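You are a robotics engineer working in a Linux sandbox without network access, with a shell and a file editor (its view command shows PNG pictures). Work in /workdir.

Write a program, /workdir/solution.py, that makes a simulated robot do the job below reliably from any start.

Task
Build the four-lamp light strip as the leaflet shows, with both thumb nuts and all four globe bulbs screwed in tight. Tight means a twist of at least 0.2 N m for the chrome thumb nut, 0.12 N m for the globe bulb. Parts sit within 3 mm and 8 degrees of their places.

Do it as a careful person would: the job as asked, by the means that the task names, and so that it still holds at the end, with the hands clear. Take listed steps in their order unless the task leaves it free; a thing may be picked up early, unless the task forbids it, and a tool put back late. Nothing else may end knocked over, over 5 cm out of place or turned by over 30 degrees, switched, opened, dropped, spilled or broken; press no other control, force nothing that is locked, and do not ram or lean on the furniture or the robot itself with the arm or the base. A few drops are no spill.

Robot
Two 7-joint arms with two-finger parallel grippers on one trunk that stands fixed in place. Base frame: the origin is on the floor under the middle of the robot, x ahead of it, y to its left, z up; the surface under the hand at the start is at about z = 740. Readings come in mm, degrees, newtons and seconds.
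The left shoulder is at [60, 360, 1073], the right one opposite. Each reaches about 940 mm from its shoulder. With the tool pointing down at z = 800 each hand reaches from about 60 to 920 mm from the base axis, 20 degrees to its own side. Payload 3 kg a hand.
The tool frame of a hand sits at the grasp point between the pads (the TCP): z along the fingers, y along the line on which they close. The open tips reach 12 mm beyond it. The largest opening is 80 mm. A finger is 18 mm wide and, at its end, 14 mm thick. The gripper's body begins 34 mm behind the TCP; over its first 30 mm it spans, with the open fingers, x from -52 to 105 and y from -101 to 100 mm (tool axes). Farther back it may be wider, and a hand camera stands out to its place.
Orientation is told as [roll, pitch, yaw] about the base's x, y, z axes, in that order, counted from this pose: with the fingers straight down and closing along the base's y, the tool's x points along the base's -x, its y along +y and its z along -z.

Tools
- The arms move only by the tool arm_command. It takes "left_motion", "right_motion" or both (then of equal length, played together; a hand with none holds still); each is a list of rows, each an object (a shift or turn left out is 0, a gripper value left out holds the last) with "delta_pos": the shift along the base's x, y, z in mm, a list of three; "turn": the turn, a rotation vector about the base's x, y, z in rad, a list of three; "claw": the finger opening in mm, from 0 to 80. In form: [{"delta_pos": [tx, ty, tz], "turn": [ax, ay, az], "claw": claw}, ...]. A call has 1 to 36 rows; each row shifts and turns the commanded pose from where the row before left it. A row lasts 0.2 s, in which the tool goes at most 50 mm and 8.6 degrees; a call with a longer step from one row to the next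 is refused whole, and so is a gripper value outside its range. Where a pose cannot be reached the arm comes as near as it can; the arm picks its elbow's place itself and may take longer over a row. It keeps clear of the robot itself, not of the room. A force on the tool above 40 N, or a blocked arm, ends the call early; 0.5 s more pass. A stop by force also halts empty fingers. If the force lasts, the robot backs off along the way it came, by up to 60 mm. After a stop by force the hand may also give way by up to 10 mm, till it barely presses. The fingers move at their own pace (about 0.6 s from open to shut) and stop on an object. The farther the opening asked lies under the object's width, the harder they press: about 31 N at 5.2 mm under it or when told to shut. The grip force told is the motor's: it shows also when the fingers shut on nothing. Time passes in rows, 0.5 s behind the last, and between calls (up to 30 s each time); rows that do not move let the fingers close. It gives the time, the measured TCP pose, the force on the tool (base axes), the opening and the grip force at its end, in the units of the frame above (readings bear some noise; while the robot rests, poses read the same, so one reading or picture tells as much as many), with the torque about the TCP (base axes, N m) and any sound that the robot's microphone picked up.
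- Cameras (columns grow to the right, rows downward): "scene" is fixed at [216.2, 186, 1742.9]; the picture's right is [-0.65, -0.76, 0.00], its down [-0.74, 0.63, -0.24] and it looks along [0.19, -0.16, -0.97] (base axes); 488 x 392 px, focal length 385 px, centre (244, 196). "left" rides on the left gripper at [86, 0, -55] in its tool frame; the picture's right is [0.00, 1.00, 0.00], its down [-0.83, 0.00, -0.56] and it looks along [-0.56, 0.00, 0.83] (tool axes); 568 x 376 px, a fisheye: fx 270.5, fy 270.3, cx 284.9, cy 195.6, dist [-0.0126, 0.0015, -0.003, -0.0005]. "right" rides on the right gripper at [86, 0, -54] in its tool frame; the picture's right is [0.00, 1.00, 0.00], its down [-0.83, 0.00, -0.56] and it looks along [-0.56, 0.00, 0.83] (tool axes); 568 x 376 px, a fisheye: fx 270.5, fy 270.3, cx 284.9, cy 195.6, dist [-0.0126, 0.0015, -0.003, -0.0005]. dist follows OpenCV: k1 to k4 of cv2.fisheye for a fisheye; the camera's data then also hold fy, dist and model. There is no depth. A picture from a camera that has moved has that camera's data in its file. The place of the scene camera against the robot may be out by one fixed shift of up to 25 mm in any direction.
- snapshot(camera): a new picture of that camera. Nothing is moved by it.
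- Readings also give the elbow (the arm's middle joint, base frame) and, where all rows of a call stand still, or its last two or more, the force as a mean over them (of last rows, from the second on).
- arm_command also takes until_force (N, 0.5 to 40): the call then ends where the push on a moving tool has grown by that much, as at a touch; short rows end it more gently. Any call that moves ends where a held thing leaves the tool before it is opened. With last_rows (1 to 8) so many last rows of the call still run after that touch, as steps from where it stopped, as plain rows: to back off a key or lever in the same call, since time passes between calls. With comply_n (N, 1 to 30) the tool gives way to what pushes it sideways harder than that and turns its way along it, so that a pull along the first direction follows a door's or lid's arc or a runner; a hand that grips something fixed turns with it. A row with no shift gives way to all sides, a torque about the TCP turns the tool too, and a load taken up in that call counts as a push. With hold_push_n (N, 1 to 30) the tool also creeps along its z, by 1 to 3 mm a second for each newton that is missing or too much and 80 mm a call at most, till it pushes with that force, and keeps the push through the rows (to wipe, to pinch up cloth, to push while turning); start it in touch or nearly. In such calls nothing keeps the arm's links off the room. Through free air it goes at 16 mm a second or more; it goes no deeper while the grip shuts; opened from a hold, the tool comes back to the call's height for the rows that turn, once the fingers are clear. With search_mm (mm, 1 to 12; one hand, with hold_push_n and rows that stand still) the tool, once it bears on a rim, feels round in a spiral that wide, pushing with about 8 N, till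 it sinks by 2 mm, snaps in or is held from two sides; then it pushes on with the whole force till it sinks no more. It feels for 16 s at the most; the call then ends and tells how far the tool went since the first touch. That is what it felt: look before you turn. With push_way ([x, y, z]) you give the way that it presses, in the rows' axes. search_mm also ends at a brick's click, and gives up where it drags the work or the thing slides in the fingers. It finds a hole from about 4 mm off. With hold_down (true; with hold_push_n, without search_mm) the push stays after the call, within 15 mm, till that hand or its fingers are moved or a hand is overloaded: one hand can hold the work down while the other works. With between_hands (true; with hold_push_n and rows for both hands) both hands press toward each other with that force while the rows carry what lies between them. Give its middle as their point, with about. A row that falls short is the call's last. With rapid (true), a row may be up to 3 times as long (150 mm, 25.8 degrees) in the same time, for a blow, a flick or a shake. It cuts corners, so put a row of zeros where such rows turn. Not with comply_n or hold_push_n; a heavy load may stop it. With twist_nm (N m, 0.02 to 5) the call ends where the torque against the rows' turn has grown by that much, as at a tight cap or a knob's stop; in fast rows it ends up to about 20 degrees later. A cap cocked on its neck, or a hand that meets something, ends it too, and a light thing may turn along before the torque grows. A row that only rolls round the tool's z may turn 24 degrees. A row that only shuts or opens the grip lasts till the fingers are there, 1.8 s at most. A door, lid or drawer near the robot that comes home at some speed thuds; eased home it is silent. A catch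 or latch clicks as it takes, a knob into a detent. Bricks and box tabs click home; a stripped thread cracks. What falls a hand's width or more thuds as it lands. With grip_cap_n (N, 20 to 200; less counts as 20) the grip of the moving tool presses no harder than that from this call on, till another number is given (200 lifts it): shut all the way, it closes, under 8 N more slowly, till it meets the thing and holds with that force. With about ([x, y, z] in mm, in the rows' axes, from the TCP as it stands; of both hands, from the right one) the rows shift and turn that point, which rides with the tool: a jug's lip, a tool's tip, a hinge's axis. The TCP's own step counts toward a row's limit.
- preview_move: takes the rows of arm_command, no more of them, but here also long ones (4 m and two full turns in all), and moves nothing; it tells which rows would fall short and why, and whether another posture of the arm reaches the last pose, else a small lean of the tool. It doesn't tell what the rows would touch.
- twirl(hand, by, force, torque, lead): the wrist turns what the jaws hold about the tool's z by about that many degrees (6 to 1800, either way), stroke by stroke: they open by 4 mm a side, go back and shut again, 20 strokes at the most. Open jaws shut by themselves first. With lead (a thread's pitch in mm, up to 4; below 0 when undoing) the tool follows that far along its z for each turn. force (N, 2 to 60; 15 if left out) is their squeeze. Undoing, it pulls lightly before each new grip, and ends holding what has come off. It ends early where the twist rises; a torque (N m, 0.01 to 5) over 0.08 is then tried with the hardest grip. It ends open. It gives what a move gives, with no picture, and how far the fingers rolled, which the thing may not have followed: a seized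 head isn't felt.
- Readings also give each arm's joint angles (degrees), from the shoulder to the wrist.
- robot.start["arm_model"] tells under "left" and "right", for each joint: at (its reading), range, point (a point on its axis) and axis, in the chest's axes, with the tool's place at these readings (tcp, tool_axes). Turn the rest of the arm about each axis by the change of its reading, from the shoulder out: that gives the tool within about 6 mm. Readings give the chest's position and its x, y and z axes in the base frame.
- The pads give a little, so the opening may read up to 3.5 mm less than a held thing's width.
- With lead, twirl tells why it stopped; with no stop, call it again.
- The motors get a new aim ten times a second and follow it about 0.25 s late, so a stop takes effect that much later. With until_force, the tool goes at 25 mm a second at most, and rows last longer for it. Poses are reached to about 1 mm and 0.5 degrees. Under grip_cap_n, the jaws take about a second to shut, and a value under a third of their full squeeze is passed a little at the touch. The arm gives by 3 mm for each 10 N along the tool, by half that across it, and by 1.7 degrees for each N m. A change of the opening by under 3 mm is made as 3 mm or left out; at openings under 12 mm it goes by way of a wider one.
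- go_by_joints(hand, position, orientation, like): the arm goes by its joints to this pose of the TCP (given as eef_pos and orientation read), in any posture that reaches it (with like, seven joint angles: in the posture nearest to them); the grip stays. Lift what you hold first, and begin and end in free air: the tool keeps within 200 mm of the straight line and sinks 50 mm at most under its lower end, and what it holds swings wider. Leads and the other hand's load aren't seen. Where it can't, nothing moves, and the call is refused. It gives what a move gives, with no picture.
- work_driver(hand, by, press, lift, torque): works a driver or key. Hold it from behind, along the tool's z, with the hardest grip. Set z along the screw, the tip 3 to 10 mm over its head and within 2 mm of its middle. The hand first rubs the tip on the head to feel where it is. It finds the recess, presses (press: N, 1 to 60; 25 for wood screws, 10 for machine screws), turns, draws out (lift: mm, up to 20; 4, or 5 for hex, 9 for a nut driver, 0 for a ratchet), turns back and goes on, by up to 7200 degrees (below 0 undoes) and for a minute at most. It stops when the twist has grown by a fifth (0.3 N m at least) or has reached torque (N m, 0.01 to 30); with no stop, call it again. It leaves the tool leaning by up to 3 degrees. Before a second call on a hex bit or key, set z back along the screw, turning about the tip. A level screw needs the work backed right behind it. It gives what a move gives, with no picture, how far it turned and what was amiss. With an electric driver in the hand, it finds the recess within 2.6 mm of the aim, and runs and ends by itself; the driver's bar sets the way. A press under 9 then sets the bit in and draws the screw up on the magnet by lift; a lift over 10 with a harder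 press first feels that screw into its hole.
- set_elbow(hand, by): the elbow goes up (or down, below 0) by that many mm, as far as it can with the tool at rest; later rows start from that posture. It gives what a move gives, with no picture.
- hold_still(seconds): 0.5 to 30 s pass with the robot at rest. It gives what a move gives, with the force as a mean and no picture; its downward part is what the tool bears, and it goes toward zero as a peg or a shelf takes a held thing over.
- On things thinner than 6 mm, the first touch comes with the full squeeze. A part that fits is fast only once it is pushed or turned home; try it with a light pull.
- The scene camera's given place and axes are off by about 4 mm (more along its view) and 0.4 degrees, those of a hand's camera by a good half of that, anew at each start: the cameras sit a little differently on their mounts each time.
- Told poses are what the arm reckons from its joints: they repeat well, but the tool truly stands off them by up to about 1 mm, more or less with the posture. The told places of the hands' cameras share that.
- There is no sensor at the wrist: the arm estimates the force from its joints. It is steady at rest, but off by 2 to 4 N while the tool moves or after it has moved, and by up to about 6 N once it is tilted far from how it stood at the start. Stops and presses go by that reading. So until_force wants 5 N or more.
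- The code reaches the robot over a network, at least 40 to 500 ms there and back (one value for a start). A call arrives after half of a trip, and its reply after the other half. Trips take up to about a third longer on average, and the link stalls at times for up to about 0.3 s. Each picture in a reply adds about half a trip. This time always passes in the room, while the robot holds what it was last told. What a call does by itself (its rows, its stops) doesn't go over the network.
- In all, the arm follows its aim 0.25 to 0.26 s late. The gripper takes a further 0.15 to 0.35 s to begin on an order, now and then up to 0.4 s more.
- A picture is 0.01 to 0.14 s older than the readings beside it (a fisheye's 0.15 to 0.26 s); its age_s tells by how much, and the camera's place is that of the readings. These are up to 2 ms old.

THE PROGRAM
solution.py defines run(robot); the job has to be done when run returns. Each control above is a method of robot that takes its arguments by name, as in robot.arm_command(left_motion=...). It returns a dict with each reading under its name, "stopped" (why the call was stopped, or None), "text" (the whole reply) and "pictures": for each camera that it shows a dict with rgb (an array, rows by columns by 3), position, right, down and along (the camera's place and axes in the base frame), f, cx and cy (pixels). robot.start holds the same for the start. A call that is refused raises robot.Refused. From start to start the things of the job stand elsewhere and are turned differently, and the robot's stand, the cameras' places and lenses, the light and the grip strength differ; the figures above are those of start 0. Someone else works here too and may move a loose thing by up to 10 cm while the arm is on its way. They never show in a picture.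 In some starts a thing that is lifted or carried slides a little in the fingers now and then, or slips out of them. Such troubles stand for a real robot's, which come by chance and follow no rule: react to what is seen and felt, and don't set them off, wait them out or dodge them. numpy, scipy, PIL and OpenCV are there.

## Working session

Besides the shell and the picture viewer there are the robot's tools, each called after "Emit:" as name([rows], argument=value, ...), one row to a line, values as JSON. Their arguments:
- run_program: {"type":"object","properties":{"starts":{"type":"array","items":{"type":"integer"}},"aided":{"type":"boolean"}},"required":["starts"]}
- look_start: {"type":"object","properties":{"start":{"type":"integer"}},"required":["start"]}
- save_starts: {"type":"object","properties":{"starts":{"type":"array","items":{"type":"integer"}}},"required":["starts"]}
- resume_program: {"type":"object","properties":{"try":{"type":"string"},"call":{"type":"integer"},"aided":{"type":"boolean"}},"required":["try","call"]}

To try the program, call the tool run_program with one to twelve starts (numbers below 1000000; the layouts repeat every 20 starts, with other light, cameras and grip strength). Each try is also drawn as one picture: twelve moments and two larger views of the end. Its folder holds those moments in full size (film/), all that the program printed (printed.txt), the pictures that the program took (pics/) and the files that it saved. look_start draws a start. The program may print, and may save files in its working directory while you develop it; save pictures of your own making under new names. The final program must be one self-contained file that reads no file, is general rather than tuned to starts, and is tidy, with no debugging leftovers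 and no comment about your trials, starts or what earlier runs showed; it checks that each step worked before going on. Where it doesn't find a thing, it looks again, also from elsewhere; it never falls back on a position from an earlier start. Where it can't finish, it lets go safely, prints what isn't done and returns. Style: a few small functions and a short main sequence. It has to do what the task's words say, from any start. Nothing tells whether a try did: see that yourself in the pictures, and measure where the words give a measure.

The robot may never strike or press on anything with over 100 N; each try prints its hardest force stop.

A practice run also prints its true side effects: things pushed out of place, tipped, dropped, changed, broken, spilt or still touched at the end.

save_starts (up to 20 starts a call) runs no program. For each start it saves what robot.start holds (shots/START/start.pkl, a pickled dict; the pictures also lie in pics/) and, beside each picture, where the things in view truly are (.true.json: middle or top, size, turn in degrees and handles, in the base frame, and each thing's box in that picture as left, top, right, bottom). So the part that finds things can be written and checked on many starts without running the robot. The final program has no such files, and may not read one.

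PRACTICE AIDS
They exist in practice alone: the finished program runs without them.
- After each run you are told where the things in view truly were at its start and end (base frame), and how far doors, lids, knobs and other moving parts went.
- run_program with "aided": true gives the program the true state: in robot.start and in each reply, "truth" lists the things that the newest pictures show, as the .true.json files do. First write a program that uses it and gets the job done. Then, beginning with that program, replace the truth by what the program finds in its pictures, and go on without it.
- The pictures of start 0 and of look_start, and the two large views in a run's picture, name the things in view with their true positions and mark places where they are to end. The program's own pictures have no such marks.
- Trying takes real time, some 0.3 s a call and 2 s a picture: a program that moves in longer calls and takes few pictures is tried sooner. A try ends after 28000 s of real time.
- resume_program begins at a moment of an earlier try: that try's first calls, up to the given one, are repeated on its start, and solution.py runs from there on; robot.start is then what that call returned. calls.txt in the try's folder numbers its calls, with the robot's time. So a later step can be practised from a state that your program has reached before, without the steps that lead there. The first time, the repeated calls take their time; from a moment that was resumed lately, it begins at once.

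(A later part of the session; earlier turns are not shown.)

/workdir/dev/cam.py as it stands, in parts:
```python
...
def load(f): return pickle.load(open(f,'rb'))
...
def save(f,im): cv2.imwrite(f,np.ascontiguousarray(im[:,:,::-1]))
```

Emit:
run_program(starts=[7,8,9,10,11,12,13,14,15,16,17,22], aided=true)

```text
start 7: the program ran to its end; ended at 344 s after 223 calls; force stops 0; side effects: none; picture: runs/010_start7/film.png
truly, at the start (base frame, mm): porcelain lampholder middle [333.0, 220.0, 775.0], turned -90.0 degrees; brass lamp sleeve middle [397.0, 222.0, 764.0], turned -90.0 degrees; porcelain lampholder middle [333.0, 155.0, 775.0], turned -90.0 degrees; brass lamp sleeve middle [397.0, 155.0, 764.0], turned -90.0 degrees; porcelain lampholder middle [333.0, -55.0, 775.0], turned -90.0 degrees; brass lamp sleeve middle [397.0, -55.0, 764.0], turned -90.0 degrees; porcelain lampholder middle [333.0, -120.0, 775.0], turned -90.0 degrees; brass lamp sleeve middle [397.0, -122.0, 764.0], turned -90.0 degrees; black spacer middle [333.0, 85.0, 762.0], turned -90.0 degrees; black spacer middle [333.0, 15.0, 762.0], turned -90.0 degrees; chrome lamp cover middle [573.0, 50.0, 762.0], turned -90.0 degrees; chrome thumb nut middle [397.0, 85.0, 761.0], turned -90.0 degrees; chrome thumb nut middle [397.0, 15.0, 761.0], turned -90.0 degrees; globe bulb middle [335.0, 295.0, 789.0], turned -90.0 degrees; globe bulb middle [419.0, 295.0, 789.0], turned -90.0 degrees; globe bulb middle [335.0, -195.0, 789.0], turned -90.0 degrees
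truly, at the end (base frame, mm): brass lamp sleeve middle [484.0, 207.0, 791.0], turned -90.0 degrees; porcelain lampholder middle [485.0, 103.0, 779.0], turned -90.0 degrees; brass lamp sleeve middle [485.0, 102.0, 791.0], turned -90.0 degrees; porcelain lampholder middle [484.0, -3.0, 779.0], turned -89.0 degrees; brass lamp sleeve middle [485.0, -3.0, 791.0], turned -90.0 degrees; porcelain lampholder middle [485.0, -108.0, 779.0], turned -90.0 degrees; brass lamp sleeve middle [485.0, -108.0, 791.0], turned -90.0 degrees; chrome lamp cover middle [484.0, 49.0, 768.0], turned -90.0 degrees; chrome thumb nut middle [484.0, 155.0, 794.0], turned -91.0 degrees; chrome thumb nut middle [484.0, -55.0, 794.0], turned -90.0 degrees; globe bulb middle [484.0, 207.0, 829.0], turned -90.0 degrees; globe bulb middle [485.0, 103.0, 829.0], turned -90.0 degrees; globe bulb middle [485.0, -108.0, 829.0], turned -90.0 degrees; globe bulb middle [484.0, -3.0, 829.0], turned -90.0 degrees; lamp parts board middle [455.0, 50.0, 755.0], turned -90.0 degrees; light strip leaflet middle [763.0, 16.0, 873.0], turned -91.0 degrees

start 8: the program ran to its end; ended at 341 s after 223 calls; force stops 0; side effects: none; picture: runs/010_start8/film.png
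truly, at the start (base frame, mm): porcelain lampholder middle [333.0, 220.0, 775.0], turned -90.0 degrees; brass lamp sleeve middle [397.0, 222.0, 764.0], turned -90.0 degrees; porcelain lampholder middle [333.0, 155.0, 775.0], turned -90.0 degrees; brass lamp sleeve middle [397.0, 155.0, 764.0], turned -90.0 degrees; porcelain lampholder middle [333.0, -55.0, 775.0], turned -90.0 degrees; brass lamp sleeve middle [397.0, -55.0, 764.0], turned -90.0 degrees; porcelain lampholder middle [333.0, -120.0, 775.0], turned -90.0 degrees; brass lamp sleeve middle [397.0, -122.0, 764.0], turned -90.0 degrees; black spacer middle [333.0, 85.0, 762.0], turned -90.0 degrees; black spacer middle [333.0, 15.0, 762.0], turned -90.0 degrees; chrome lamp cover middle [573.0, 50.0, 762.0], turned -90.0 degrees; chrome thumb nut middle [397.0, 85.0, 761.0], turned -90.0 degrees; chrome thumb nut middle [397.0, 15.0, 761.0], turned -90.0 degrees; globe bulb middle [335.0, 295.0, 789.0], turned -90.0 degrees; globe bulb middle [419.0, 295.0, 789.0], turned -90.0 degrees; globe bulb middle [335.0, -195.0, 789.0], turned -90.0 degrees
truly, at the end (base frame, mm): brass lamp sleeve middle [484.0, 209.0, 791.0], turned -93.0 degrees; porcelain lampholder middle [485.0, 102.0, 779.0], turned -90.0 degrees; brass lamp sleeve middle [485.0, 102.0, 791.0], turned -90.0 degrees; porcelain lampholder middle [484.0, -2.0, 779.0], turned -90.0 degrees; brass lamp sleeve middle [485.0, -3.0, 791.0], turned -90.0 degrees; porcelain lampholder middle [485.0, -107.0, 779.0], turned -90.0 degrees; brass lamp sleeve middle [485.0, -108.0, 791.0], turned -90.0 degrees; chrome lamp cover middle [484.0, 49.0, 768.0], turned -90.0 degrees; chrome thumb nut middle [484.0, 155.0, 794.0], turned -91.0 degrees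; chrome thumb nut middle [484.0, -55.0, 794.0], turned -90.0 degrees; globe bulb middle [484.0, 208.0, 829.0], turned -90.0 degrees; globe bulb middle [485.0, 102.0, 829.0], turned -90.0 degrees; globe bulb middle [485.0, -107.0, 829.0], turned -90.0 degrees; globe bulb middle [484.0, -2.0, 829.0], turned -90.0 degrees; light strip leaflet middle [730.0, 3.0, 873.0], turned -91.0 degrees; lamp parts board middle [455.0, 50.0, 755.0], turned -90.0 degrees

start 9: the program ran to its end; ended at 417 s after 224 calls; force stops 0; side effects: none; picture: runs/010_start9/film.png
truly, at the start (base frame, mm): porcelain lampholder middle [333.0, 220.0, 775.0], turned -90.0 degrees; brass lamp sleeve middle [397.0, 222.0, 764.0], turned -90.0 degrees; porcelain lampholder middle [333.0, 155.0, 775.0], turned -90.0 degrees; brass lamp sleeve middle [397.0, 155.0, 764.0], turned -90.0 degrees; porcelain lampholder middle [333.0, -55.0, 775.0], turned -90.0 degrees; brass lamp sleeve middle [397.0, -55.0, 764.0], turned -90.0 degrees; porcelain lampholder middle [333.0, -120.0, 775.0], turned -90.0 degrees; brass lamp sleeve middle [397.0, -122.0, 764.0], turned -90.0 degrees; black spacer middle [333.0, 85.0, 762.0], turned -90.0 degrees; black spacer middle [333.0, 15.0, 762.0], turned -90.0 degrees; chrome lamp cover middle [573.0, 50.0, 762.0], turned -90.0 degrees; chrome thumb nut middle [397.0, 85.0, 761.0], turned -90.0 degrees; chrome thumb nut middle [397.0, 15.0, 761.0], turned -90.0 degrees; globe bulb middle [335.0, 295.0, 789.0], turned -90.0 degrees; globe bulb middle [419.0, 295.0, 789.0], turned -90.0 degrees; globe bulb middle [335.0, -195.0, 789.0], turned -90.0 degrees
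truly, at the end (base frame, mm): brass lamp sleeve middle [486.0, 208.0, 791.0], turned -86.0 degrees; porcelain lampholder middle [485.0, 103.0, 779.0], turned -90.0 degrees; brass lamp sleeve middle [484.0, 103.0, 791.0], turned -90.0 degrees; porcelain lampholder middle [485.0, -2.0, 779.0], turned -90.0 degrees; brass lamp sleeve middle [485.0, -3.0, 791.0], turned -88.0 degrees; porcelain lampholder middle [485.0, -108.0, 779.0], turned -90.0 degrees; brass lamp sleeve middle [485.0, -107.0, 791.0], turned -90.0 degrees; chrome lamp cover middle [485.0, 50.0, 768.0], turned -90.0 degrees; chrome thumb nut middle [485.0, 155.0, 794.0], turned -91.0 degrees; chrome thumb nut middle [485.0, -55.0, 794.0], turned -90.0 degrees; globe bulb middle [485.0, 208.0, 829.0], turned -90.0 degrees; globe bulb middle [485.0, 103.0, 829.0], turned -90.0 degrees; globe bulb middle [485.0, -108.0, 829.0], turned -90.0 degrees; globe bulb middle [485.0, -2.0, 829.0], turned -90.0 degrees; lamp parts board middle [455.0, 50.0, 755.0], turned -90.0 degrees; light strip leaflet middle [760.0, 12.0, 873.0], turned -94.0 degrees

start 10: the program ran to its end; ended at 422 s after 225 calls; force stops 0; side effects: none; picture: runs/010_start10/film.png
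truly, at the start (base frame, mm): porcelain lampholder middle [333.0, 220.0, 775.0], turned -90.0 degrees; brass lamp sleeve middle [397.0, 222.0, 764.0], turned -90.0 degrees; porcelain lampholder middle [333.0, 155.0, 775.0], turned -90.0 degrees; brass lamp sleeve middle [397.0, 155.0, 764.0], turned -90.0 degrees; porcelain lampholder middle [333.0, -55.0, 775.0], turned -90.0 degrees; brass lamp sleeve middle [397.0, -55.0, 764.0], turned -90.0 degrees; porcelain lampholder middle [333.0, -120.0, 775.0], turned -90.0 degrees; brass lamp sleeve middle [397.0, -122.0, 764.0], turned -90.0 degrees; black spacer middle [333.0, 85.0, 762.0], turned -90.0 degrees; black spacer middle [333.0, 15.0, 762.0], turned -90.0 degrees; chrome lamp cover middle [573.0, 50.0, 762.0], turned -90.0 degrees; chrome thumb nut middle [397.0, 85.0, 761.0], turned -90.0 degrees; chrome thumb nut middle [397.0, 15.0, 761.0], turned -90.0 degrees; globe bulb middle [335.0, 295.0, 789.0], turned -90.0 degrees; globe bulb middle [419.0, 295.0, 789.0], turned -90.0 degrees; globe bulb middle [335.0, -195.0, 789.0], turned -90.0 degrees
truly, at the end (base frame, mm): brass lamp sleeve middle [486.0, 207.0, 791.0], turned -97.0 degrees; porcelain lampholder middle [485.0, 103.0, 779.0], turned -90.0 degrees; brass lamp sleeve middle [486.0, 103.0, 791.0], turned -88.0 degrees; porcelain lampholder middle [485.0, -3.0, 779.0], turned -90.0 degrees; brass lamp sleeve middle [485.0, -2.0, 791.0], turned -90.0 degrees; porcelain lampholder middle [485.0, -108.0, 779.0], turned -90.0 degrees; brass lamp sleeve middle [485.0, -108.0, 791.0], turned -90.0 degrees; chrome lamp cover middle [485.0, 50.0, 768.0], turned -90.0 degrees; chrome thumb nut middle [485.0, 155.0, 794.0], turned -90.0 degrees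; chrome thumb nut middle [485.0, -55.0, 794.0], turned -90.0 degrees; globe bulb middle [485.0, 208.0, 829.0], turned -92.0 degrees; globe bulb middle [485.0, 103.0, 829.0], turned -90.0 degrees; globe bulb middle [485.0, -108.0, 829.0], turned -90.0 degrees; globe bulb middle [485.0, -3.0, 829.0], turned -90.0 degrees; lamp parts board middle [455.0, 50.0, 755.0], turned -90.0 degrees; light strip leaflet middle [746.0, -20.0, 873.0], turned -96.0 degrees

start 11: the program ran to its end; ended at 382 s after 234 calls; force stops 0; side effects: none; picture: runs/010_start11/film.png
truly, at the start (base frame, mm): porcelain lampholder middle [333.0, 220.0, 775.0], turned -90.0 degrees; brass lamp sleeve middle [397.0, 222.0, 764.0], turned -90.0 degrees; porcelain lampholder middle [333.0, 155.0, 775.0], turned -90.0 degrees; brass lamp sleeve middle [397.0, 155.0, 764.0], turned -90.0 degrees; porcelain lampholder middle [333.0, -55.0, 775.0], turned -90.0 degrees; brass lamp sleeve middle [397.0, -55.0, 764.0], turned -90.0 degrees; porcelain lampholder middle [333.0, -120.0, 775.0], turned -90.0 degrees; brass lamp sleeve middle [397.0, -122.0, 764.0], turned -90.0 degrees; black spacer middle [333.0, 85.0, 762.0], turned -90.0 degrees; black spacer middle [333.0, 15.0, 762.0], turned -90.0 degrees; chrome lamp cover middle [573.0, 50.0, 762.0], turned -90.0 degrees; chrome thumb nut middle [397.0, 85.0, 761.0], turned -90.0 degrees; chrome thumb nut middle [397.0, 15.0, 761.0], turned -90.0 degrees; globe bulb middle [335.0, 295.0, 789.0], turned -90.0 degrees; globe bulb middle [419.0, 295.0, 789.0], turned -90.0 degrees; globe bulb middle [335.0, -195.0, 789.0], turned -90.0 degrees
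truly, at the end (base frame, mm): porcelain lampholder middle [484.0, 207.0, 779.0], turned -90.0 degrees; brass lamp sleeve middle [485.0, 207.0, 791.0], turned -81.0 degrees; porcelain lampholder middle [485.0, 102.0, 779.0], turned -90.0 degrees; brass lamp sleeve middle [484.0, 102.0, 791.0], turned -90.0 degrees; porcelain lampholder middle [485.0, -3.0, 779.0], turned -90.0 degrees; brass lamp sleeve middle [486.0, -3.0, 791.0], turned -90.0 degrees; porcelain lampholder middle [484.0, -107.0, 779.0], turned -90.0 degrees; brass lamp sleeve middle [485.0, -107.0, 791.0], turned -90.0 degrees; chrome lamp cover middle [484.0, 49.0, 768.0], turned -90.0 degrees; chrome thumb nut middle [485.0, 155.0, 794.0], turned -91.0 degrees; chrome thumb nut middle [485.0, -55.0, 794.0], turned -90.0 degrees; globe bulb middle [484.0, 207.0, 829.0], turned -90.0 degrees; globe bulb middle [485.0, 102.0, 829.0], turned -90.0 degrees; globe bulb middle [484.0, -107.0, 829.0], turned -90.0 degrees; globe bulb middle [485.0, -3.0, 829.0], turned -90.0 degrees; lamp parts board middle [455.0, 50.0, 755.0], turned -90.0 degrees
EMPTY lampholder 47.9
MOVED lampholder (333, 220) [324.0, 149.0, 775.0] -95.0 51.1

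start 12: the program ran to its end; ended at 391 s after 235 calls; force stops 0; side effects: none; picture: runs/010_start12/film.png
truly, at the start (base frame, mm): porcelain lampholder middle [333.0, 220.0, 775.0], turned -90.0 degrees; brass lamp sleeve middle [397.0, 222.0, 764.0], turned -90.0 degrees; porcelain lampholder middle [333.0, 155.0, 775.0], turned -90.0 degrees; brass lamp sleeve middle [397.0, 155.0, 764.0], turned -90.0 degrees; porcelain lampholder middle [333.0, -55.0, 775.0], turned -90.0 degrees; brass lamp sleeve middle [397.0, -55.0, 764.0], turned -90.0 degrees; porcelain lampholder middle [333.0, -120.0, 775.0], turned -90.0 degrees; brass lamp sleeve middle [397.0, -122.0, 764.0], turned -90.0 degrees; black spacer middle [333.0, 85.0, 762.0], turned -90.0 degrees; black spacer middle [333.0, 15.0, 762.0], turned -90.0 degrees; chrome lamp cover middle [573.0, 50.0, 762.0], turned -90.0 degrees; chrome thumb nut middle [397.0, 85.0, 761.0], turned -90.0 degrees; chrome thumb nut middle [397.0, 15.0, 761.0], turned -90.0 degrees; globe bulb middle [335.0, 295.0, 789.0], turned -90.0 degrees; globe bulb middle [419.0, 295.0, 789.0], turned -90.0 degrees; globe bulb middle [335.0, -195.0, 789.0], turned -90.0 degrees
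truly, at the end (base frame, mm): brass lamp sleeve middle [485.0, 208.0, 791.0], turned -69.0 degrees; porcelain lampholder middle [485.0, 102.0, 779.0], turned -90.0 degrees; brass lamp sleeve middle [485.0, 102.0, 791.0], turned -98.0 degrees; porcelain lampholder middle [485.0, -2.0, 779.0], turned -90.0 degrees; brass lamp sleeve middle [485.0, -1.0, 791.0], turned -89.0 degrees; porcelain lampholder middle [485.0, -108.0, 779.0], turned -90.0 degrees; brass lamp sleeve middle [484.0, -107.0, 791.0], turned -118.0 degrees; chrome lamp cover middle [485.0, 51.0, 768.0], turned -89.0 degrees; chrome thumb nut middle [485.0, 155.0, 794.0], turned -92.0 degrees; chrome thumb nut middle [485.0, -55.0, 794.0], turned -90.0 degrees; globe bulb middle [484.0, 208.0, 829.0], turned -90.0 degrees; globe bulb middle [485.0, 102.0, 829.0], turned -90.0 degrees; globe bulb middle [485.0, -108.0, 829.0], turned -90.0 degrees; globe bulb middle [485.0, -2.0, 829.0], turned -90.0 degrees; lamp parts board middle [455.0, 50.0, 755.0], turned -90.0 degrees; light strip leaflet middle [740.0, 81.0, 873.0], turned -95.0 degrees
LOST lampholder lift dt 2.2 dz 65 [332.5 219.8 853.2] stopped in row 9 (
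   lost lampholder t 53.5 rel [-0.13  0.55 84.9 ] yaw -135.0 tilt 0 op 50.2 [332.0, 221.0, 775.0]

start 13: the program ran to its end; ended at 428 s after 226 calls; force stops 0; side effects: none; picture: runs/010_start13/film.png
truly, at the start (base frame, mm): porcelain lampholder middle [333.0, 220.0, 775.0], turned -90.0 degrees; brass lamp sleeve middle [397.0, 222.0, 764.0], turned -90.0 degrees; porcelain lampholder middle [333.0, 155.0, 775.0], turned -90.0 degrees; brass lamp sleeve middle [397.0, 155.0, 764.0], turned -90.0 degrees; porcelain lampholder middle [333.0, -55.0, 775.0], turned -90.0 degrees; brass lamp sleeve middle [397.0, -55.0, 764.0], turned -90.0 degrees; porcelain lampholder middle [333.0, -120.0, 775.0], turned -90.0 degrees; brass lamp sleeve middle [397.0, -122.0, 764.0], turned -90.0 degrees; black spacer middle [333.0, 85.0, 762.0], turned -90.0 degrees; black spacer middle [333.0, 15.0, 762.0], turned -90.0 degrees; chrome lamp cover middle [573.0, 50.0, 762.0], turned -90.0 degrees; chrome thumb nut middle [397.0, 85.0, 761.0], turned -90.0 degrees; chrome thumb nut middle [397.0, 15.0, 761.0], turned -90.0 degrees; globe bulb middle [335.0, 295.0, 789.0], turned -90.0 degrees; globe bulb middle [419.0, 295.0, 789.0], turned -90.0 degrees; globe bulb middle [335.0, -195.0, 789.0], turned -90.0 degrees
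truly, at the end (base frame, mm): porcelain lampholder middle [484.0, 208.0, 779.0], turned -91.0 degrees; brass lamp sleeve middle [484.0, 208.0, 791.0], turned -89.0 degrees; porcelain lampholder middle [484.0, 103.0, 779.0], turned -88.0 degrees; brass lamp sleeve middle [485.0, 103.0, 791.0], turned -84.0 degrees; porcelain lampholder middle [485.0, -3.0, 779.0], turned -90.0 degrees; brass lamp sleeve middle [485.0, -2.0, 791.0], turned -89.0 degrees; porcelain lampholder middle [485.0, -107.0, 779.0], turned -90.0 degrees; brass lamp sleeve middle [485.0, -106.0, 791.0], turned -94.0 degrees; chrome lamp cover middle [484.0, 51.0, 768.0], turned -90.0 degrees; chrome thumb nut middle [484.0, 155.0, 794.0], turned -91.0 degrees; chrome thumb nut middle [484.0, -55.0, 794.0], turned -89.0 degrees; globe bulb middle [484.0, 208.0, 829.0], turned -90.0 degrees; globe bulb middle [484.0, 103.0, 829.0], turned -90.0 degrees; globe bulb middle [485.0, -107.0, 829.0], turned -90.0 degrees; globe bulb middle [485.0, -3.0, 829.0], turned -90.0 degrees; lamp parts board middle [455.0, 50.0, 755.0], turned -90.0 degrees

start 14: the program ran to its end; ended at 363 s after 225 calls; force stops 0; side effects: none; picture: runs/010_start14/film.png
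truly, at the start (base frame, mm): porcelain lampholder middle [333.0, 220.0, 775.0], turned -90.0 degrees; brass lamp sleeve middle [397.0, 222.0, 764.0], turned -90.0 degrees; porcelain lampholder middle [333.0, 155.0, 775.0], turned -90.0 degrees; brass lamp sleeve middle [397.0, 155.0, 764.0], turned -90.0 degrees; porcelain lampholder middle [333.0, -55.0, 775.0], turned -90.0 degrees; brass lamp sleeve middle [397.0, -55.0, 764.0], turned -90.0 degrees; porcelain lampholder middle [333.0, -120.0, 775.0], turned -90.0 degrees; brass lamp sleeve middle [397.0, -122.0, 764.0], turned -90.0 degrees; black spacer middle [333.0, 85.0, 762.0], turned -90.0 degrees; black spacer middle [333.0, 15.0, 762.0], turned -90.0 degrees; chrome lamp cover middle [573.0, 50.0, 762.0], turned -90.0 degrees; chrome thumb nut middle [397.0, 85.0, 761.0], turned -90.0 degrees; chrome thumb nut middle [397.0, 15.0, 761.0], turned -90.0 degrees; globe bulb middle [335.0, 295.0, 789.0], turned -90.0 degrees; globe bulb middle [419.0, 295.0, 789.0], turned -90.0 degrees; globe bulb middle [335.0, -195.0, 789.0], turned -90.0 degrees
truly, at the end (base frame, mm): porcelain lampholder middle [485.0, 208.0, 779.0], turned -90.0 degrees; brass lamp sleeve middle [484.0, 208.0, 791.0], turned -89.0 degrees; porcelain lampholder middle [484.0, 102.0, 779.0], turned -91.0 degrees; brass lamp sleeve middle [484.0, 103.0, 791.0], turned -89.0 degrees; porcelain lampholder middle [485.0, -2.0, 779.0], turned -90.0 degrees; brass lamp sleeve middle [484.0, -2.0, 791.0], turned -90.0 degrees; porcelain lampholder middle [484.0, -107.0, 779.0], turned -90.0 degrees; brass lamp sleeve middle [484.0, -107.0, 791.0], turned -91.0 degrees; chrome lamp cover middle [484.0, 51.0, 768.0], turned -90.0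 degrees; chrome thumb nut middle [485.0, 155.0, 794.0], turned -89.0 degrees; chrome thumb nut middle [484.0, -55.0, 794.0], turned -91.0 degrees; globe bulb middle [485.0, 208.0, 829.0], turned -90.0 degrees; globe bulb middle [484.0, 102.0, 829.0], turned -90.0 degrees; globe bulb middle [484.0, -107.0, 829.0], turned -90.0 degrees; globe bulb middle [485.0, -2.0, 829.0], turned -90.0 degrees; light strip leaflet middle [731.0, 53.0, 873.0], turned -90.0 degrees

start 15: the program ran to its end; ended at 344 s after 241 calls; force stops 0; side effects: none; picture: runs/010_start15/film.png
truly, at the start (base frame, mm): porcelain lampholder middle [333.0, 220.0, 775.0], turned -90.0 degrees; brass lamp sleeve middle [397.0, 222.0, 764.0], turned -90.0 degrees; porcelain lampholder middle [333.0, 155.0, 775.0], turned -90.0 degrees; brass lamp sleeve middle [397.0, 155.0, 764.0], turned -90.0 degrees; porcelain lampholder middle [333.0, -55.0, 775.0], turned -90.0 degrees; brass lamp sleeve middle [397.0, -55.0, 764.0], turned -90.0 degrees; porcelain lampholder middle [333.0, -120.0, 775.0], turned -90.0 degrees; brass lamp sleeve middle [397.0, -122.0, 764.0], turned -90.0 degrees; black spacer middle [333.0, 85.0, 762.0], turned -90.0 degrees; black spacer middle [333.0, 15.0, 762.0], turned -90.0 degrees; chrome lamp cover middle [573.0, 50.0, 762.0], turned -90.0 degrees; chrome thumb nut middle [397.0, 85.0, 761.0], turned -90.0 degrees; chrome thumb nut middle [397.0, 15.0, 761.0], turned -90.0 degrees; globe bulb middle [335.0, 295.0, 789.0], turned -90.0 degrees; globe bulb middle [419.0, 295.0, 789.0], turned -90.0 degrees; globe bulb middle [335.0, -195.0, 789.0], turned -90.0 degrees
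truly, at the end (base frame, mm): porcelain lampholder middle [485.0, 207.0, 779.0], turned -90.0 degrees; brass lamp sleeve middle [485.0, 207.0, 791.0], turned -89.0 degrees; porcelain lampholder middle [442.0, 84.0, 764.0], turned 90.0 degrees; brass lamp sleeve middle [486.0, 102.0, 791.0], turned -90.0 degrees; porcelain lampholder middle [485.0, -3.0, 779.0], turned -90.0 degrees; brass lamp sleeve middle [485.0, -3.0, 791.0], turned -90.0 degrees; porcelain lampholder middle [485.0, -108.0, 779.0], turned -90.0 degrees; brass lamp sleeve middle [485.0, -108.0, 791.0], turned -101.0 degrees; chrome lamp cover middle [484.0, 48.0, 768.0], turned -90.0 degrees; chrome thumb nut middle [485.0, 154.0, 794.0], turned -92.0 degrees; chrome thumb nut middle [485.0, -56.0, 794.0], turned -91.0 degrees; globe bulb middle [485.0, 207.0, 829.0], turned -90.0 degrees; globe bulb middle [486.0, 102.0, 814.0], turned -88.0 degrees; globe bulb middle [485.0, -108.0, 829.0], turned -90.0 degrees; globe bulb middle [485.0, -3.0, 829.0], turned -90.0 degrees; lamp parts board middle [455.0, 50.0, 755.0], turned -90.0 degrees
LOST lampholder carry dt 4.4 dz 71 [477.  106.1 858.9] stopped in row 7 (
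   lost lampholder t 36.1 rel [ 35.81 -24.83  96.3 ] yaw 91.2 tilt 92 op 50.4 [441.0, 81.0, 764.0]
MOVED lampholder (333, 155) [333.0, 220.0, 775.0] -90.0 37.6
BLOCKED lampholder
LOST lampholder lift dt 1.9 dz 57 [334.  220.6 844.7] stopped in row 8 (
   lost lampholder t 52.9 rel [ 2.23 -1.88 84.3 ] yaw -135.3 tilt 0 op 49.8 [334.0, 218.0, 775.0]
MOVED lampholder (333, 220) [334.0, 218.0, 775.0] -90.0 53.8

start 16: the program ran to its end; ended at 376 s after 228 calls; force stops 0; side effects: none; picture: runs/010_start16/film.png
truly, at the start (base frame, mm): porcelain lampholder middle [333.0, 220.0, 775.0], turned -90.0 degrees; brass lamp sleeve middle [397.0, 222.0, 764.0], turned -90.0 degrees; porcelain lampholder middle [333.0, 155.0, 775.0], turned -90.0 degrees; brass lamp sleeve middle [397.0, 155.0, 764.0], turned -90.0 degrees; porcelain lampholder middle [333.0, -55.0, 775.0], turned -90.0 degrees; brass lamp sleeve middle [397.0, -55.0, 764.0], turned -90.0 degrees; porcelain lampholder middle [333.0, -120.0, 775.0], turned -90.0 degrees; brass lamp sleeve middle [397.0, -122.0, 764.0], turned -90.0 degrees; black spacer middle [333.0, 85.0, 762.0], turned -90.0 degrees; black spacer middle [333.0, 15.0, 762.0], turned -90.0 degrees; chrome lamp cover middle [573.0, 50.0, 762.0], turned -90.0 degrees; chrome thumb nut middle [397.0, 85.0, 761.0], turned -90.0 degrees; chrome thumb nut middle [397.0, 15.0, 761.0], turned -90.0 degrees; globe bulb middle [335.0, 295.0, 789.0], turned -90.0 degrees; globe bulb middle [419.0, 295.0, 789.0], turned -90.0 degrees; globe bulb middle [335.0, -195.0, 789.0], turned -90.0 degrees
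truly, at the end (base frame, mm): brass lamp sleeve middle [485.0, 208.0, 791.0], turned -86.0 degrees; porcelain lampholder middle [485.0, 102.0, 779.0], turned -91.0 degrees; brass lamp sleeve middle [484.0, 101.0, 791.0], turned -91.0 degrees; porcelain lampholder middle [486.0, -3.0, 779.0], turned -90.0 degrees; brass lamp sleeve middle [485.0, -2.0, 791.0], turned -87.0 degrees; porcelain lampholder middle [485.0, -108.0, 779.0], turned -90.0 degrees; brass lamp sleeve middle [486.0, -108.0, 791.0], turned -90.0 degrees; chrome lamp cover middle [485.0, 50.0, 768.0], turned -90.0 degrees; chrome thumb nut middle [499.0, 159.0, 790.0], turned -76.0 degrees; chrome thumb nut middle [485.0, -56.0, 794.0], turned -91.0 degrees; globe bulb middle [485.0, 207.0, 829.0], turned -90.0 degrees; globe bulb middle [485.0, 102.0, 829.0], turned -90.0 degrees; globe bulb middle [485.0, -108.0, 829.0], turned -90.0 degrees; globe bulb middle [486.0, -3.0, 829.0], turned -90.0 degrees; lamp back pan middle [485.0, 49.0, 772.0], turned -90.0 degrees; lamp parts board middle [455.0, 50.0, 755.0], turned -90.0 degrees

start 17: the program ran to its end; ended at 444 s after 231 calls; force stops 0; side effects: none; picture: runs/010_start17/film.png
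truly, at the start (base frame, mm): porcelain lampholder middle [333.0, 220.0, 775.0], turned -90.0 degrees; brass lamp sleeve middle [397.0, 222.0, 764.0], turned -90.0 degrees; porcelain lampholder middle [333.0, 155.0, 775.0], turned -90.0 degrees; brass lamp sleeve middle [397.0, 155.0, 764.0], turned -90.0 degrees; porcelain lampholder middle [333.0, -55.0, 775.0], turned -90.0 degrees; brass lamp sleeve middle [397.0, -55.0, 764.0], turned -90.0 degrees; porcelain lampholder middle [333.0, -120.0, 775.0], turned -90.0 degrees; brass lamp sleeve middle [397.0, -122.0, 764.0], turned -90.0 degrees; black spacer middle [333.0, 85.0, 762.0], turned -90.0 degrees; black spacer middle [333.0, 15.0, 762.0], turned -90.0 degrees; chrome lamp cover middle [573.0, 50.0, 762.0], turned -90.0 degrees; chrome thumb nut middle [397.0, 85.0, 761.0], turned -90.0 degrees; chrome thumb nut middle [397.0, 15.0, 761.0], turned -90.0 degrees; globe bulb middle [335.0, 295.0, 789.0], turned -90.0 degrees; globe bulb middle [419.0, 295.0, 789.0], turned -90.0 degrees; globe bulb middle [335.0, -195.0, 789.0], turned -90.0 degrees
truly, at the end (base frame, mm): brass lamp sleeve middle [483.0, 212.0, 818.0], turned -89.0 degrees; porcelain lampholder middle [461.0, 99.0, 773.0], turned -71.0 degrees; brass lamp sleeve middle [490.0, 94.0, 809.0], turned -111.0 degrees; brass lamp sleeve middle [483.0, -2.0, 804.0], turned -88.0 degrees; brass lamp sleeve middle [486.0, -108.0, 795.0], turned -85.0 degrees; black spacer middle [486.0, 155.0, 766.0], turned -90.0 degrees; chrome lamp cover middle [480.0, 50.0, 784.0], turned -88.0 degrees; chrome thumb nut middle [489.0, 158.0, 812.0], turned -92.0 degrees; chrome thumb nut middle [397.0, 15.0, 761.0], turned -90.0 degrees; globe bulb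 middle [485.0, 211.0, 842.0], turned -89.0 degrees; globe bulb middle [493.0, 92.0, 832.0], turned -93.0 degrees; globe bulb middle [486.0, -108.0, 829.0], turned -90.0 degrees; globe bulb middle [482.0, -2.0, 829.0], turned -90.0 degrees; lamp back pan middle [485.0, 50.0, 772.0], turned -90.0 degrees; lamp parts board middle [455.0, 50.0, 755.0], turned -90.0 degrees; light strip leaflet middle [765.0, -22.0, 873.0], turned -88.0 degrees
LOST lampholder carry dt 4.7 dz 71 [485.5 102.6 859.4] stopped in row 7 (
   lost lampholder t 38.3 rel [29.4 -7.5 88.5] yaw -76.0 tilt 112 op 49.7 [456.0, 95.0, 771.0]
MOVED lampholder (333, 155) [333.0, 220.0, 775.0] -90.0 40.8
BLOCKED lampholder
BLOCKED nut

start 22: the program ran to its end; ended at 362 s after 225 calls; force stops 0; side effects: none; picture: runs/010_start22/film.png
truly, at the start (base frame, mm): porcelain lampholder middle [333.0, 220.0, 775.0], turned -90.0 degrees; brass lamp sleeve middle [397.0, 222.0, 764.0], turned -90.0 degrees; porcelain lampholder middle [333.0, 155.0, 775.0], turned -90.0 degrees; brass lamp sleeve middle [397.0, 155.0, 764.0], turned -90.0 degrees; porcelain lampholder middle [333.0, -55.0, 775.0], turned -90.0 degrees; brass lamp sleeve middle [397.0, -55.0, 764.0], turned -90.0 degrees; porcelain lampholder middle [333.0, -120.0, 775.0], turned -90.0 degrees; brass lamp sleeve middle [397.0, -122.0, 764.0], turned -90.0 degrees; black spacer middle [333.0, 85.0, 762.0], turned -90.0 degrees; black spacer middle [333.0, 15.0, 762.0], turned -90.0 degrees; chrome lamp cover middle [573.0, 50.0, 762.0], turned -90.0 degrees; chrome thumb nut middle [397.0, 85.0, 761.0], turned -90.0 degrees; chrome thumb nut middle [397.0, 15.0, 761.0], turned -90.0 degrees; globe bulb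 middle [335.0, 295.0, 789.0], turned -90.0 degrees; globe bulb middle [419.0, 295.0, 789.0], turned -90.0 degrees; globe bulb middle [335.0, -195.0, 789.0], turned -90.0 degrees
truly, at the end (base frame, mm): porcelain lampholder middle [484.0, 208.0, 779.0], turned -90.0 degrees; brass lamp sleeve middle [484.0, 207.0, 791.0], turned -81.0 degrees; porcelain lampholder middle [484.0, 102.0, 779.0], turned -90.0 degrees; brass lamp sleeve middle [485.0, 102.0, 791.0], turned -90.0 degrees; porcelain lampholder middle [485.0, -2.0, 779.0], turned -90.0 degrees; brass lamp sleeve middle [485.0, -3.0, 791.0], turned -88.0 degrees; porcelain lampholder middle [485.0, -107.0, 779.0], turned -90.0 degrees; brass lamp sleeve middle [485.0, -108.0, 791.0], turned -90.0 degrees; chrome lamp cover middle [485.0, 51.0, 768.0], turned -90.0 degrees; chrome thumb nut middle [485.0, 155.0, 794.0], turned -90.0 degrees; chrome thumb nut middle [485.0, -55.0, 794.0], turned -90.0 degrees; globe bulb middle [484.0, 208.0, 829.0], turned -90.0 degrees; globe bulb middle [484.0, 102.0, 829.0], turned -90.0 degrees; globe bulb middle [485.0, -107.0, 829.0], turned -90.0 degrees; globe bulb middle [485.0, -2.0, 829.0], turned -90.0 degrees; lamp parts board middle [455.0, 50.0, 755.0], turned -90.0 degrees
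```

```bash
cd /workdir; python3 - <<'EOF'
import re,glob
nom=dict(lampholder=13,spacer=6,cover=5.5,nut=5.5,sleeve=8.3,bulb=12.6)
for f in sorted(glob.glob('runs/010_*/log.txt')):
    for l in open(f):
        m=re.match(r'\s+hover (\w+) t (\S+) rel \[(.*?)\] yaw (\S+) tilt (\S+)',l)
        if m:
            r=[float(x) for x in m[3].split()]
            if abs(r[0])>1.9 or abs(r[1])>1.6 or abs(r[2]-nom[m[1]])>1.5 or float(m[5])>1: print(f[9:-8],l.strip())
        if 'search' in l: print(f[9:-8],l.strip()[:70])
EOF
grep -h -A8 search runs/010_*/log.txt | grep -v -E "chest|right_|hover|down" | head -12
```

```text
start10 hover sleeve t 225.5 rel [-0.22  0.1  13.  ] yaw -89.9 tilt 0 op 33.2 [486.0, 103.0, 822.0]
start10 search sleeve [485.9 102.3 802.6] 3.6000000000000227 9, -385.1, 1374.9
start10 hover sleeve t 263.7 rel [-0.25 -0.06  3.9 ] yaw -173.6 tilt 0 op 33.8 [484.0, 208.0, 828.0]
start10 hover bulb t 353.1 rel [-0.75  0.1  27.5 ] yaw -90.3 tilt 1 op 47.8 [485.0, 208.0, 838.0]
start10 search bulb [484.6 208.1 858.8] 16.799999999999955 85.1, 1375.1]
start10 hover bulb t 392.0 rel [ -3.35 104.06  33.62] yaw -91.1 tilt 0 op 49.7 [485.0, 103.0, 829.0]
start11 search sleeve [485.  102.  797.1] -1.8999999999999773 .0, 1376.9]
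start11 hover sleeve t 244.0 rel [1.04 0.01 4.91] yaw -174.3 tilt 1 op 33.8 [483.0, 208.0, 827.0]
start11 search sleeve [483.7 206.9 794.7] -4.2999999999999545 [0.0, -2.0, -22.
start11 hover bulb t 354.4 rel [ -0.22 104.83  35.83] yaw -90.1 tilt 0 op 49.0 [485.0, 102.0, 829.0]
start12 hover nut t 177.3 rel [-0.18  0.71  4.1 ] yaw -89.9 tilt 2 op 24.4 [485.0, 157.0, 815.0]
start12 search nut [484.2 154.7 798.1] -1.8999999999999773 touch: [-1.0, -1.4,
start12 search sleeve [484.9 210.3 796.6] -2.3999999999999773 touch: [-1.4, 3.
start12 search sleeve [ 488.4 -104.3  796.5] -2.5 8.9, -372.0, 1377.1]
start12 hover bulb t 321.3 rel [1.87 0.18 9.21] yaw -89.9 tilt 3 op 49.8 [484.0, 104.0, 852.0]
start12 hover bulb t 363.8 rel [ -1.  105.   35.4] yaw -90.0 tilt 0 op 48.9 [485.0, 102.0, 829.0]
start13 search cover [482.8  49.1 787.3] 13.299999999999955 -2.9, -0.8, -11.1]
start13 search nut [484.8 -54.9 799.6] -0.39999999999997726 t touch: [-0.7, 0.
start13 search sleeve [ 484.  -105.4  798.6] -0.39999999999997726 touch: [-1.5
start13 hover bulb t 346.4 rel [-0.5   0.56 10.7 ] yaw -90.1 tilt 1 op 49.3 [485.0, 104.0, 852.0]
start13 hover bulb t 370.7 rel [-1.82  1.77 12.19] yaw -89.9 tilt 1 op 49.0 [485.0, 209.0, 852.0]
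start13 hover bulb t 394.6 rel [  1.38 104.72  34.83] yaw -89.9 tilt 0 op 49.3 [484.0, 103.0, 829.0]
start14 search sleeve [483.7 210.9 797.9] -1.1000000000000227 touch: [-1.8, 3.
start14 search sleeve [ 481.8 -104.8  797.8] -1.2000000000000455 .0, 1377.9]
start14 hover bulb t 295.4 rel [ 0.66 -1.06  7.91] yaw -90.2 tilt 5 op 49.9 [484.0, 105.0, 852.0]
start14 hover bulb t 337.2 rel [  0.54 104.17  36.66] yaw -90.0 tilt 0 op 48.8 [484.0, 102.0, 829.0]
start15 search cover [484.4  49.  774. ] 0.0 [-1.0, -0.9, -12.2]
start15 hover bulb t 319.3 rel [ -1.52 104.6   51.  ] yaw -87.9 tilt 3 op 48.7 [486.0, 102.0, 814.0]
start16 search spacer [483.9 -54.  771.1] -0.8999999999999773 touch: [-2.2, 1.
start16 search cover [485.3  49.5 796.6] 22.600000000000023 9, -370.1, 1377.0]
start16 hover nut t 181.0 rel [-1.63  0.7   3.14] yaw -90.3 tilt 0 op 24.1 [485.0, 156.0, 814.0]
start16 search nut [486.3 156.8 803.5] 3.5 touch: [2.6, 0.7, -10.7]
start16 search nut [484.9 -54.9 799.8] -0.20000000000004547 touch: [-0.4, 0.2,
start16 search sleeve [485.2 206.7 803.8] 4.7999999999999545 uch: [-0.5, -1.6,
start16 hover bulb t 350.1 rel [ -0.22 104.54  36.18] yaw -90.1 tilt 0 op 49.0 [485.0, 102.0, 829.0]
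start17 search lampholder [ 485.  -108.   792.2] 0.20000000000004547 t touch: 
start17 search cover [481.1  50.5 791.9] 17.899999999999977  [-3.9, 0.5, -7.9]
start17 search nut [487.4 158.9 818.2] 18.200000000000045 8.0, -363.0, 1378.0]
start17 search sleeve [482.9 101.8 818.7] 19.700000000000045 1, 1378.0]
start17 hover sleeve t 261.4 rel [1.71 0.18 6.2 ] yaw -175.4 tilt 1 op 33.4 [484.0, 208.0, 825.0]
start17 search sleeve [484.1 209.3 823.2] 24.200000000000045 .0, 1378.0]
start17 hover sleeve t 296.0 rel [-0.99  0.79  4.01] yaw -88.8 tilt 0 op 34.1 [485.0, -1.0, 827.0]
start17 search sleeve [482.3  -1.2 812.9] 13.899999999999977 w: [-58.0, -362.9
start17 hover bulb t 353.5 rel [ 0.14  0.28 12.7 ] yaw -90.2 tilt 2 op 49.0 [484.0, 103.0, 852.0]
start17 search bulb [481.8 100.5 845.9] 3.8999999999999773 touch: [-3.6, -2.3,
start17 search bulb [488.5 210.4 854. ] 12.0 3.0, 1378.1]
start17 hover bulb t 416.6 rel [-8.88 95.97 29.15] yaw -93.9 tilt 18 op 49.7 [493.0, 93.0, 832.0]
start22 search sleeve [483.8 213.3 803.5] 4.5 touch: [-2.7, 5.7, -17.6]
start22 search sleeve [487.2  -0.2 798.6] -0.39999999999997726  touch: [1.8, 3
start22 hover bulb t 292.4 rel [-1.62 -0.28 11.4 ] yaw -90.0 tilt 2 op 49.0 [485.0, 103.0, 853.0]
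start22 hover bulb t 335.0 rel [  2.21 105.13  35.69] yaw -89.8 tilt 0 op 49.0 [484.0, 102.0, 829.0]
start7 hover bulb t 317.0 rel [  0.14 105.52  34.93] yaw -90.0 tilt 0 op 49.1 [485.0, 103.0, 829.0]
start8 hover bulb t 313.5 rel [ -0.09 103.77  37.16] yaw -90.1 tilt 0 op 48.6 [485.0, 102.0, 829.0]
start9 search sleeve [485.3 207.1 801.8] 2.7999999999999545  [-0.5, 0.1, -19.
start9 hover bulb t 384.0 rel [ -0.58 104.6   35.4 ] yaw -90.1 tilt 0 op 48.9 [485.0, 103.0, 829.0]
   search sleeve [485.9 102.3 802.6] 3.6000000000000227 9, -385.1, 1374.9]
left joints allow a turn about the tool's z of: [280.0, -130.0]
the left tool went since the first touch: [-0.1, -0.5, -1.8]
--
   search bulb [484.6 208.1 858.8] 16.799999999999955 85.1, 1375.1]
left joints allow a turn about the tool's z of: [220.0, -140.0]
the left tool went since the first touch: [0.1, 0.5, 2.6]
--
   search sleeve [485.  102.  797.1] -1.8999999999999773 .0, 1376.9]
left joints allow a turn about the tool's z of: [280.0, -130.0]
the left tool went since the first touch: [-0.9, -0.4, -1.2]
   search sleeve [483.7 206.9 794.7] -4.2999999999999545 [0.0, -2.0, -22.7]
```

```bash
cd /workdir; cat > tmp/z.py <<'EOF'
import sys,glob; sys.path.insert(0,'dev')
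from cam import *
def crop(f,box=(214,200,354,376),s=3.2):
    im=load(glob.glob(f)[0])['rgb'][box[1]:box[3],box[0]:box[2]][::-1,::-1]
    return cv2.resize(np.ascontiguousarray(im),None,fx=s,fy=s,interpolation=cv2.INTER_CUBIC)
r=[crop(f'runs/010_start{s}/shot*_{k}_hover.pkl') for s,k in [(7,'nut'),(9,'spacer'),(7,'bulb'),(8,'lampholder')]]
a=np.hstack(r)
b=[load(sorted(glob.glob(f'runs/010_start{s}/shot*lost.pkl'))[0])['rgb'][::-1,::-1] for s in (15,17)]
b=cv2.resize(np.hstack(b),(a.shape[1],int(376*a.shape[1]/1136)))
save('tmp/a.png',np.vstack([a,b]))
EOF
python3 tmp/z.py
```

```text
(no output)
```

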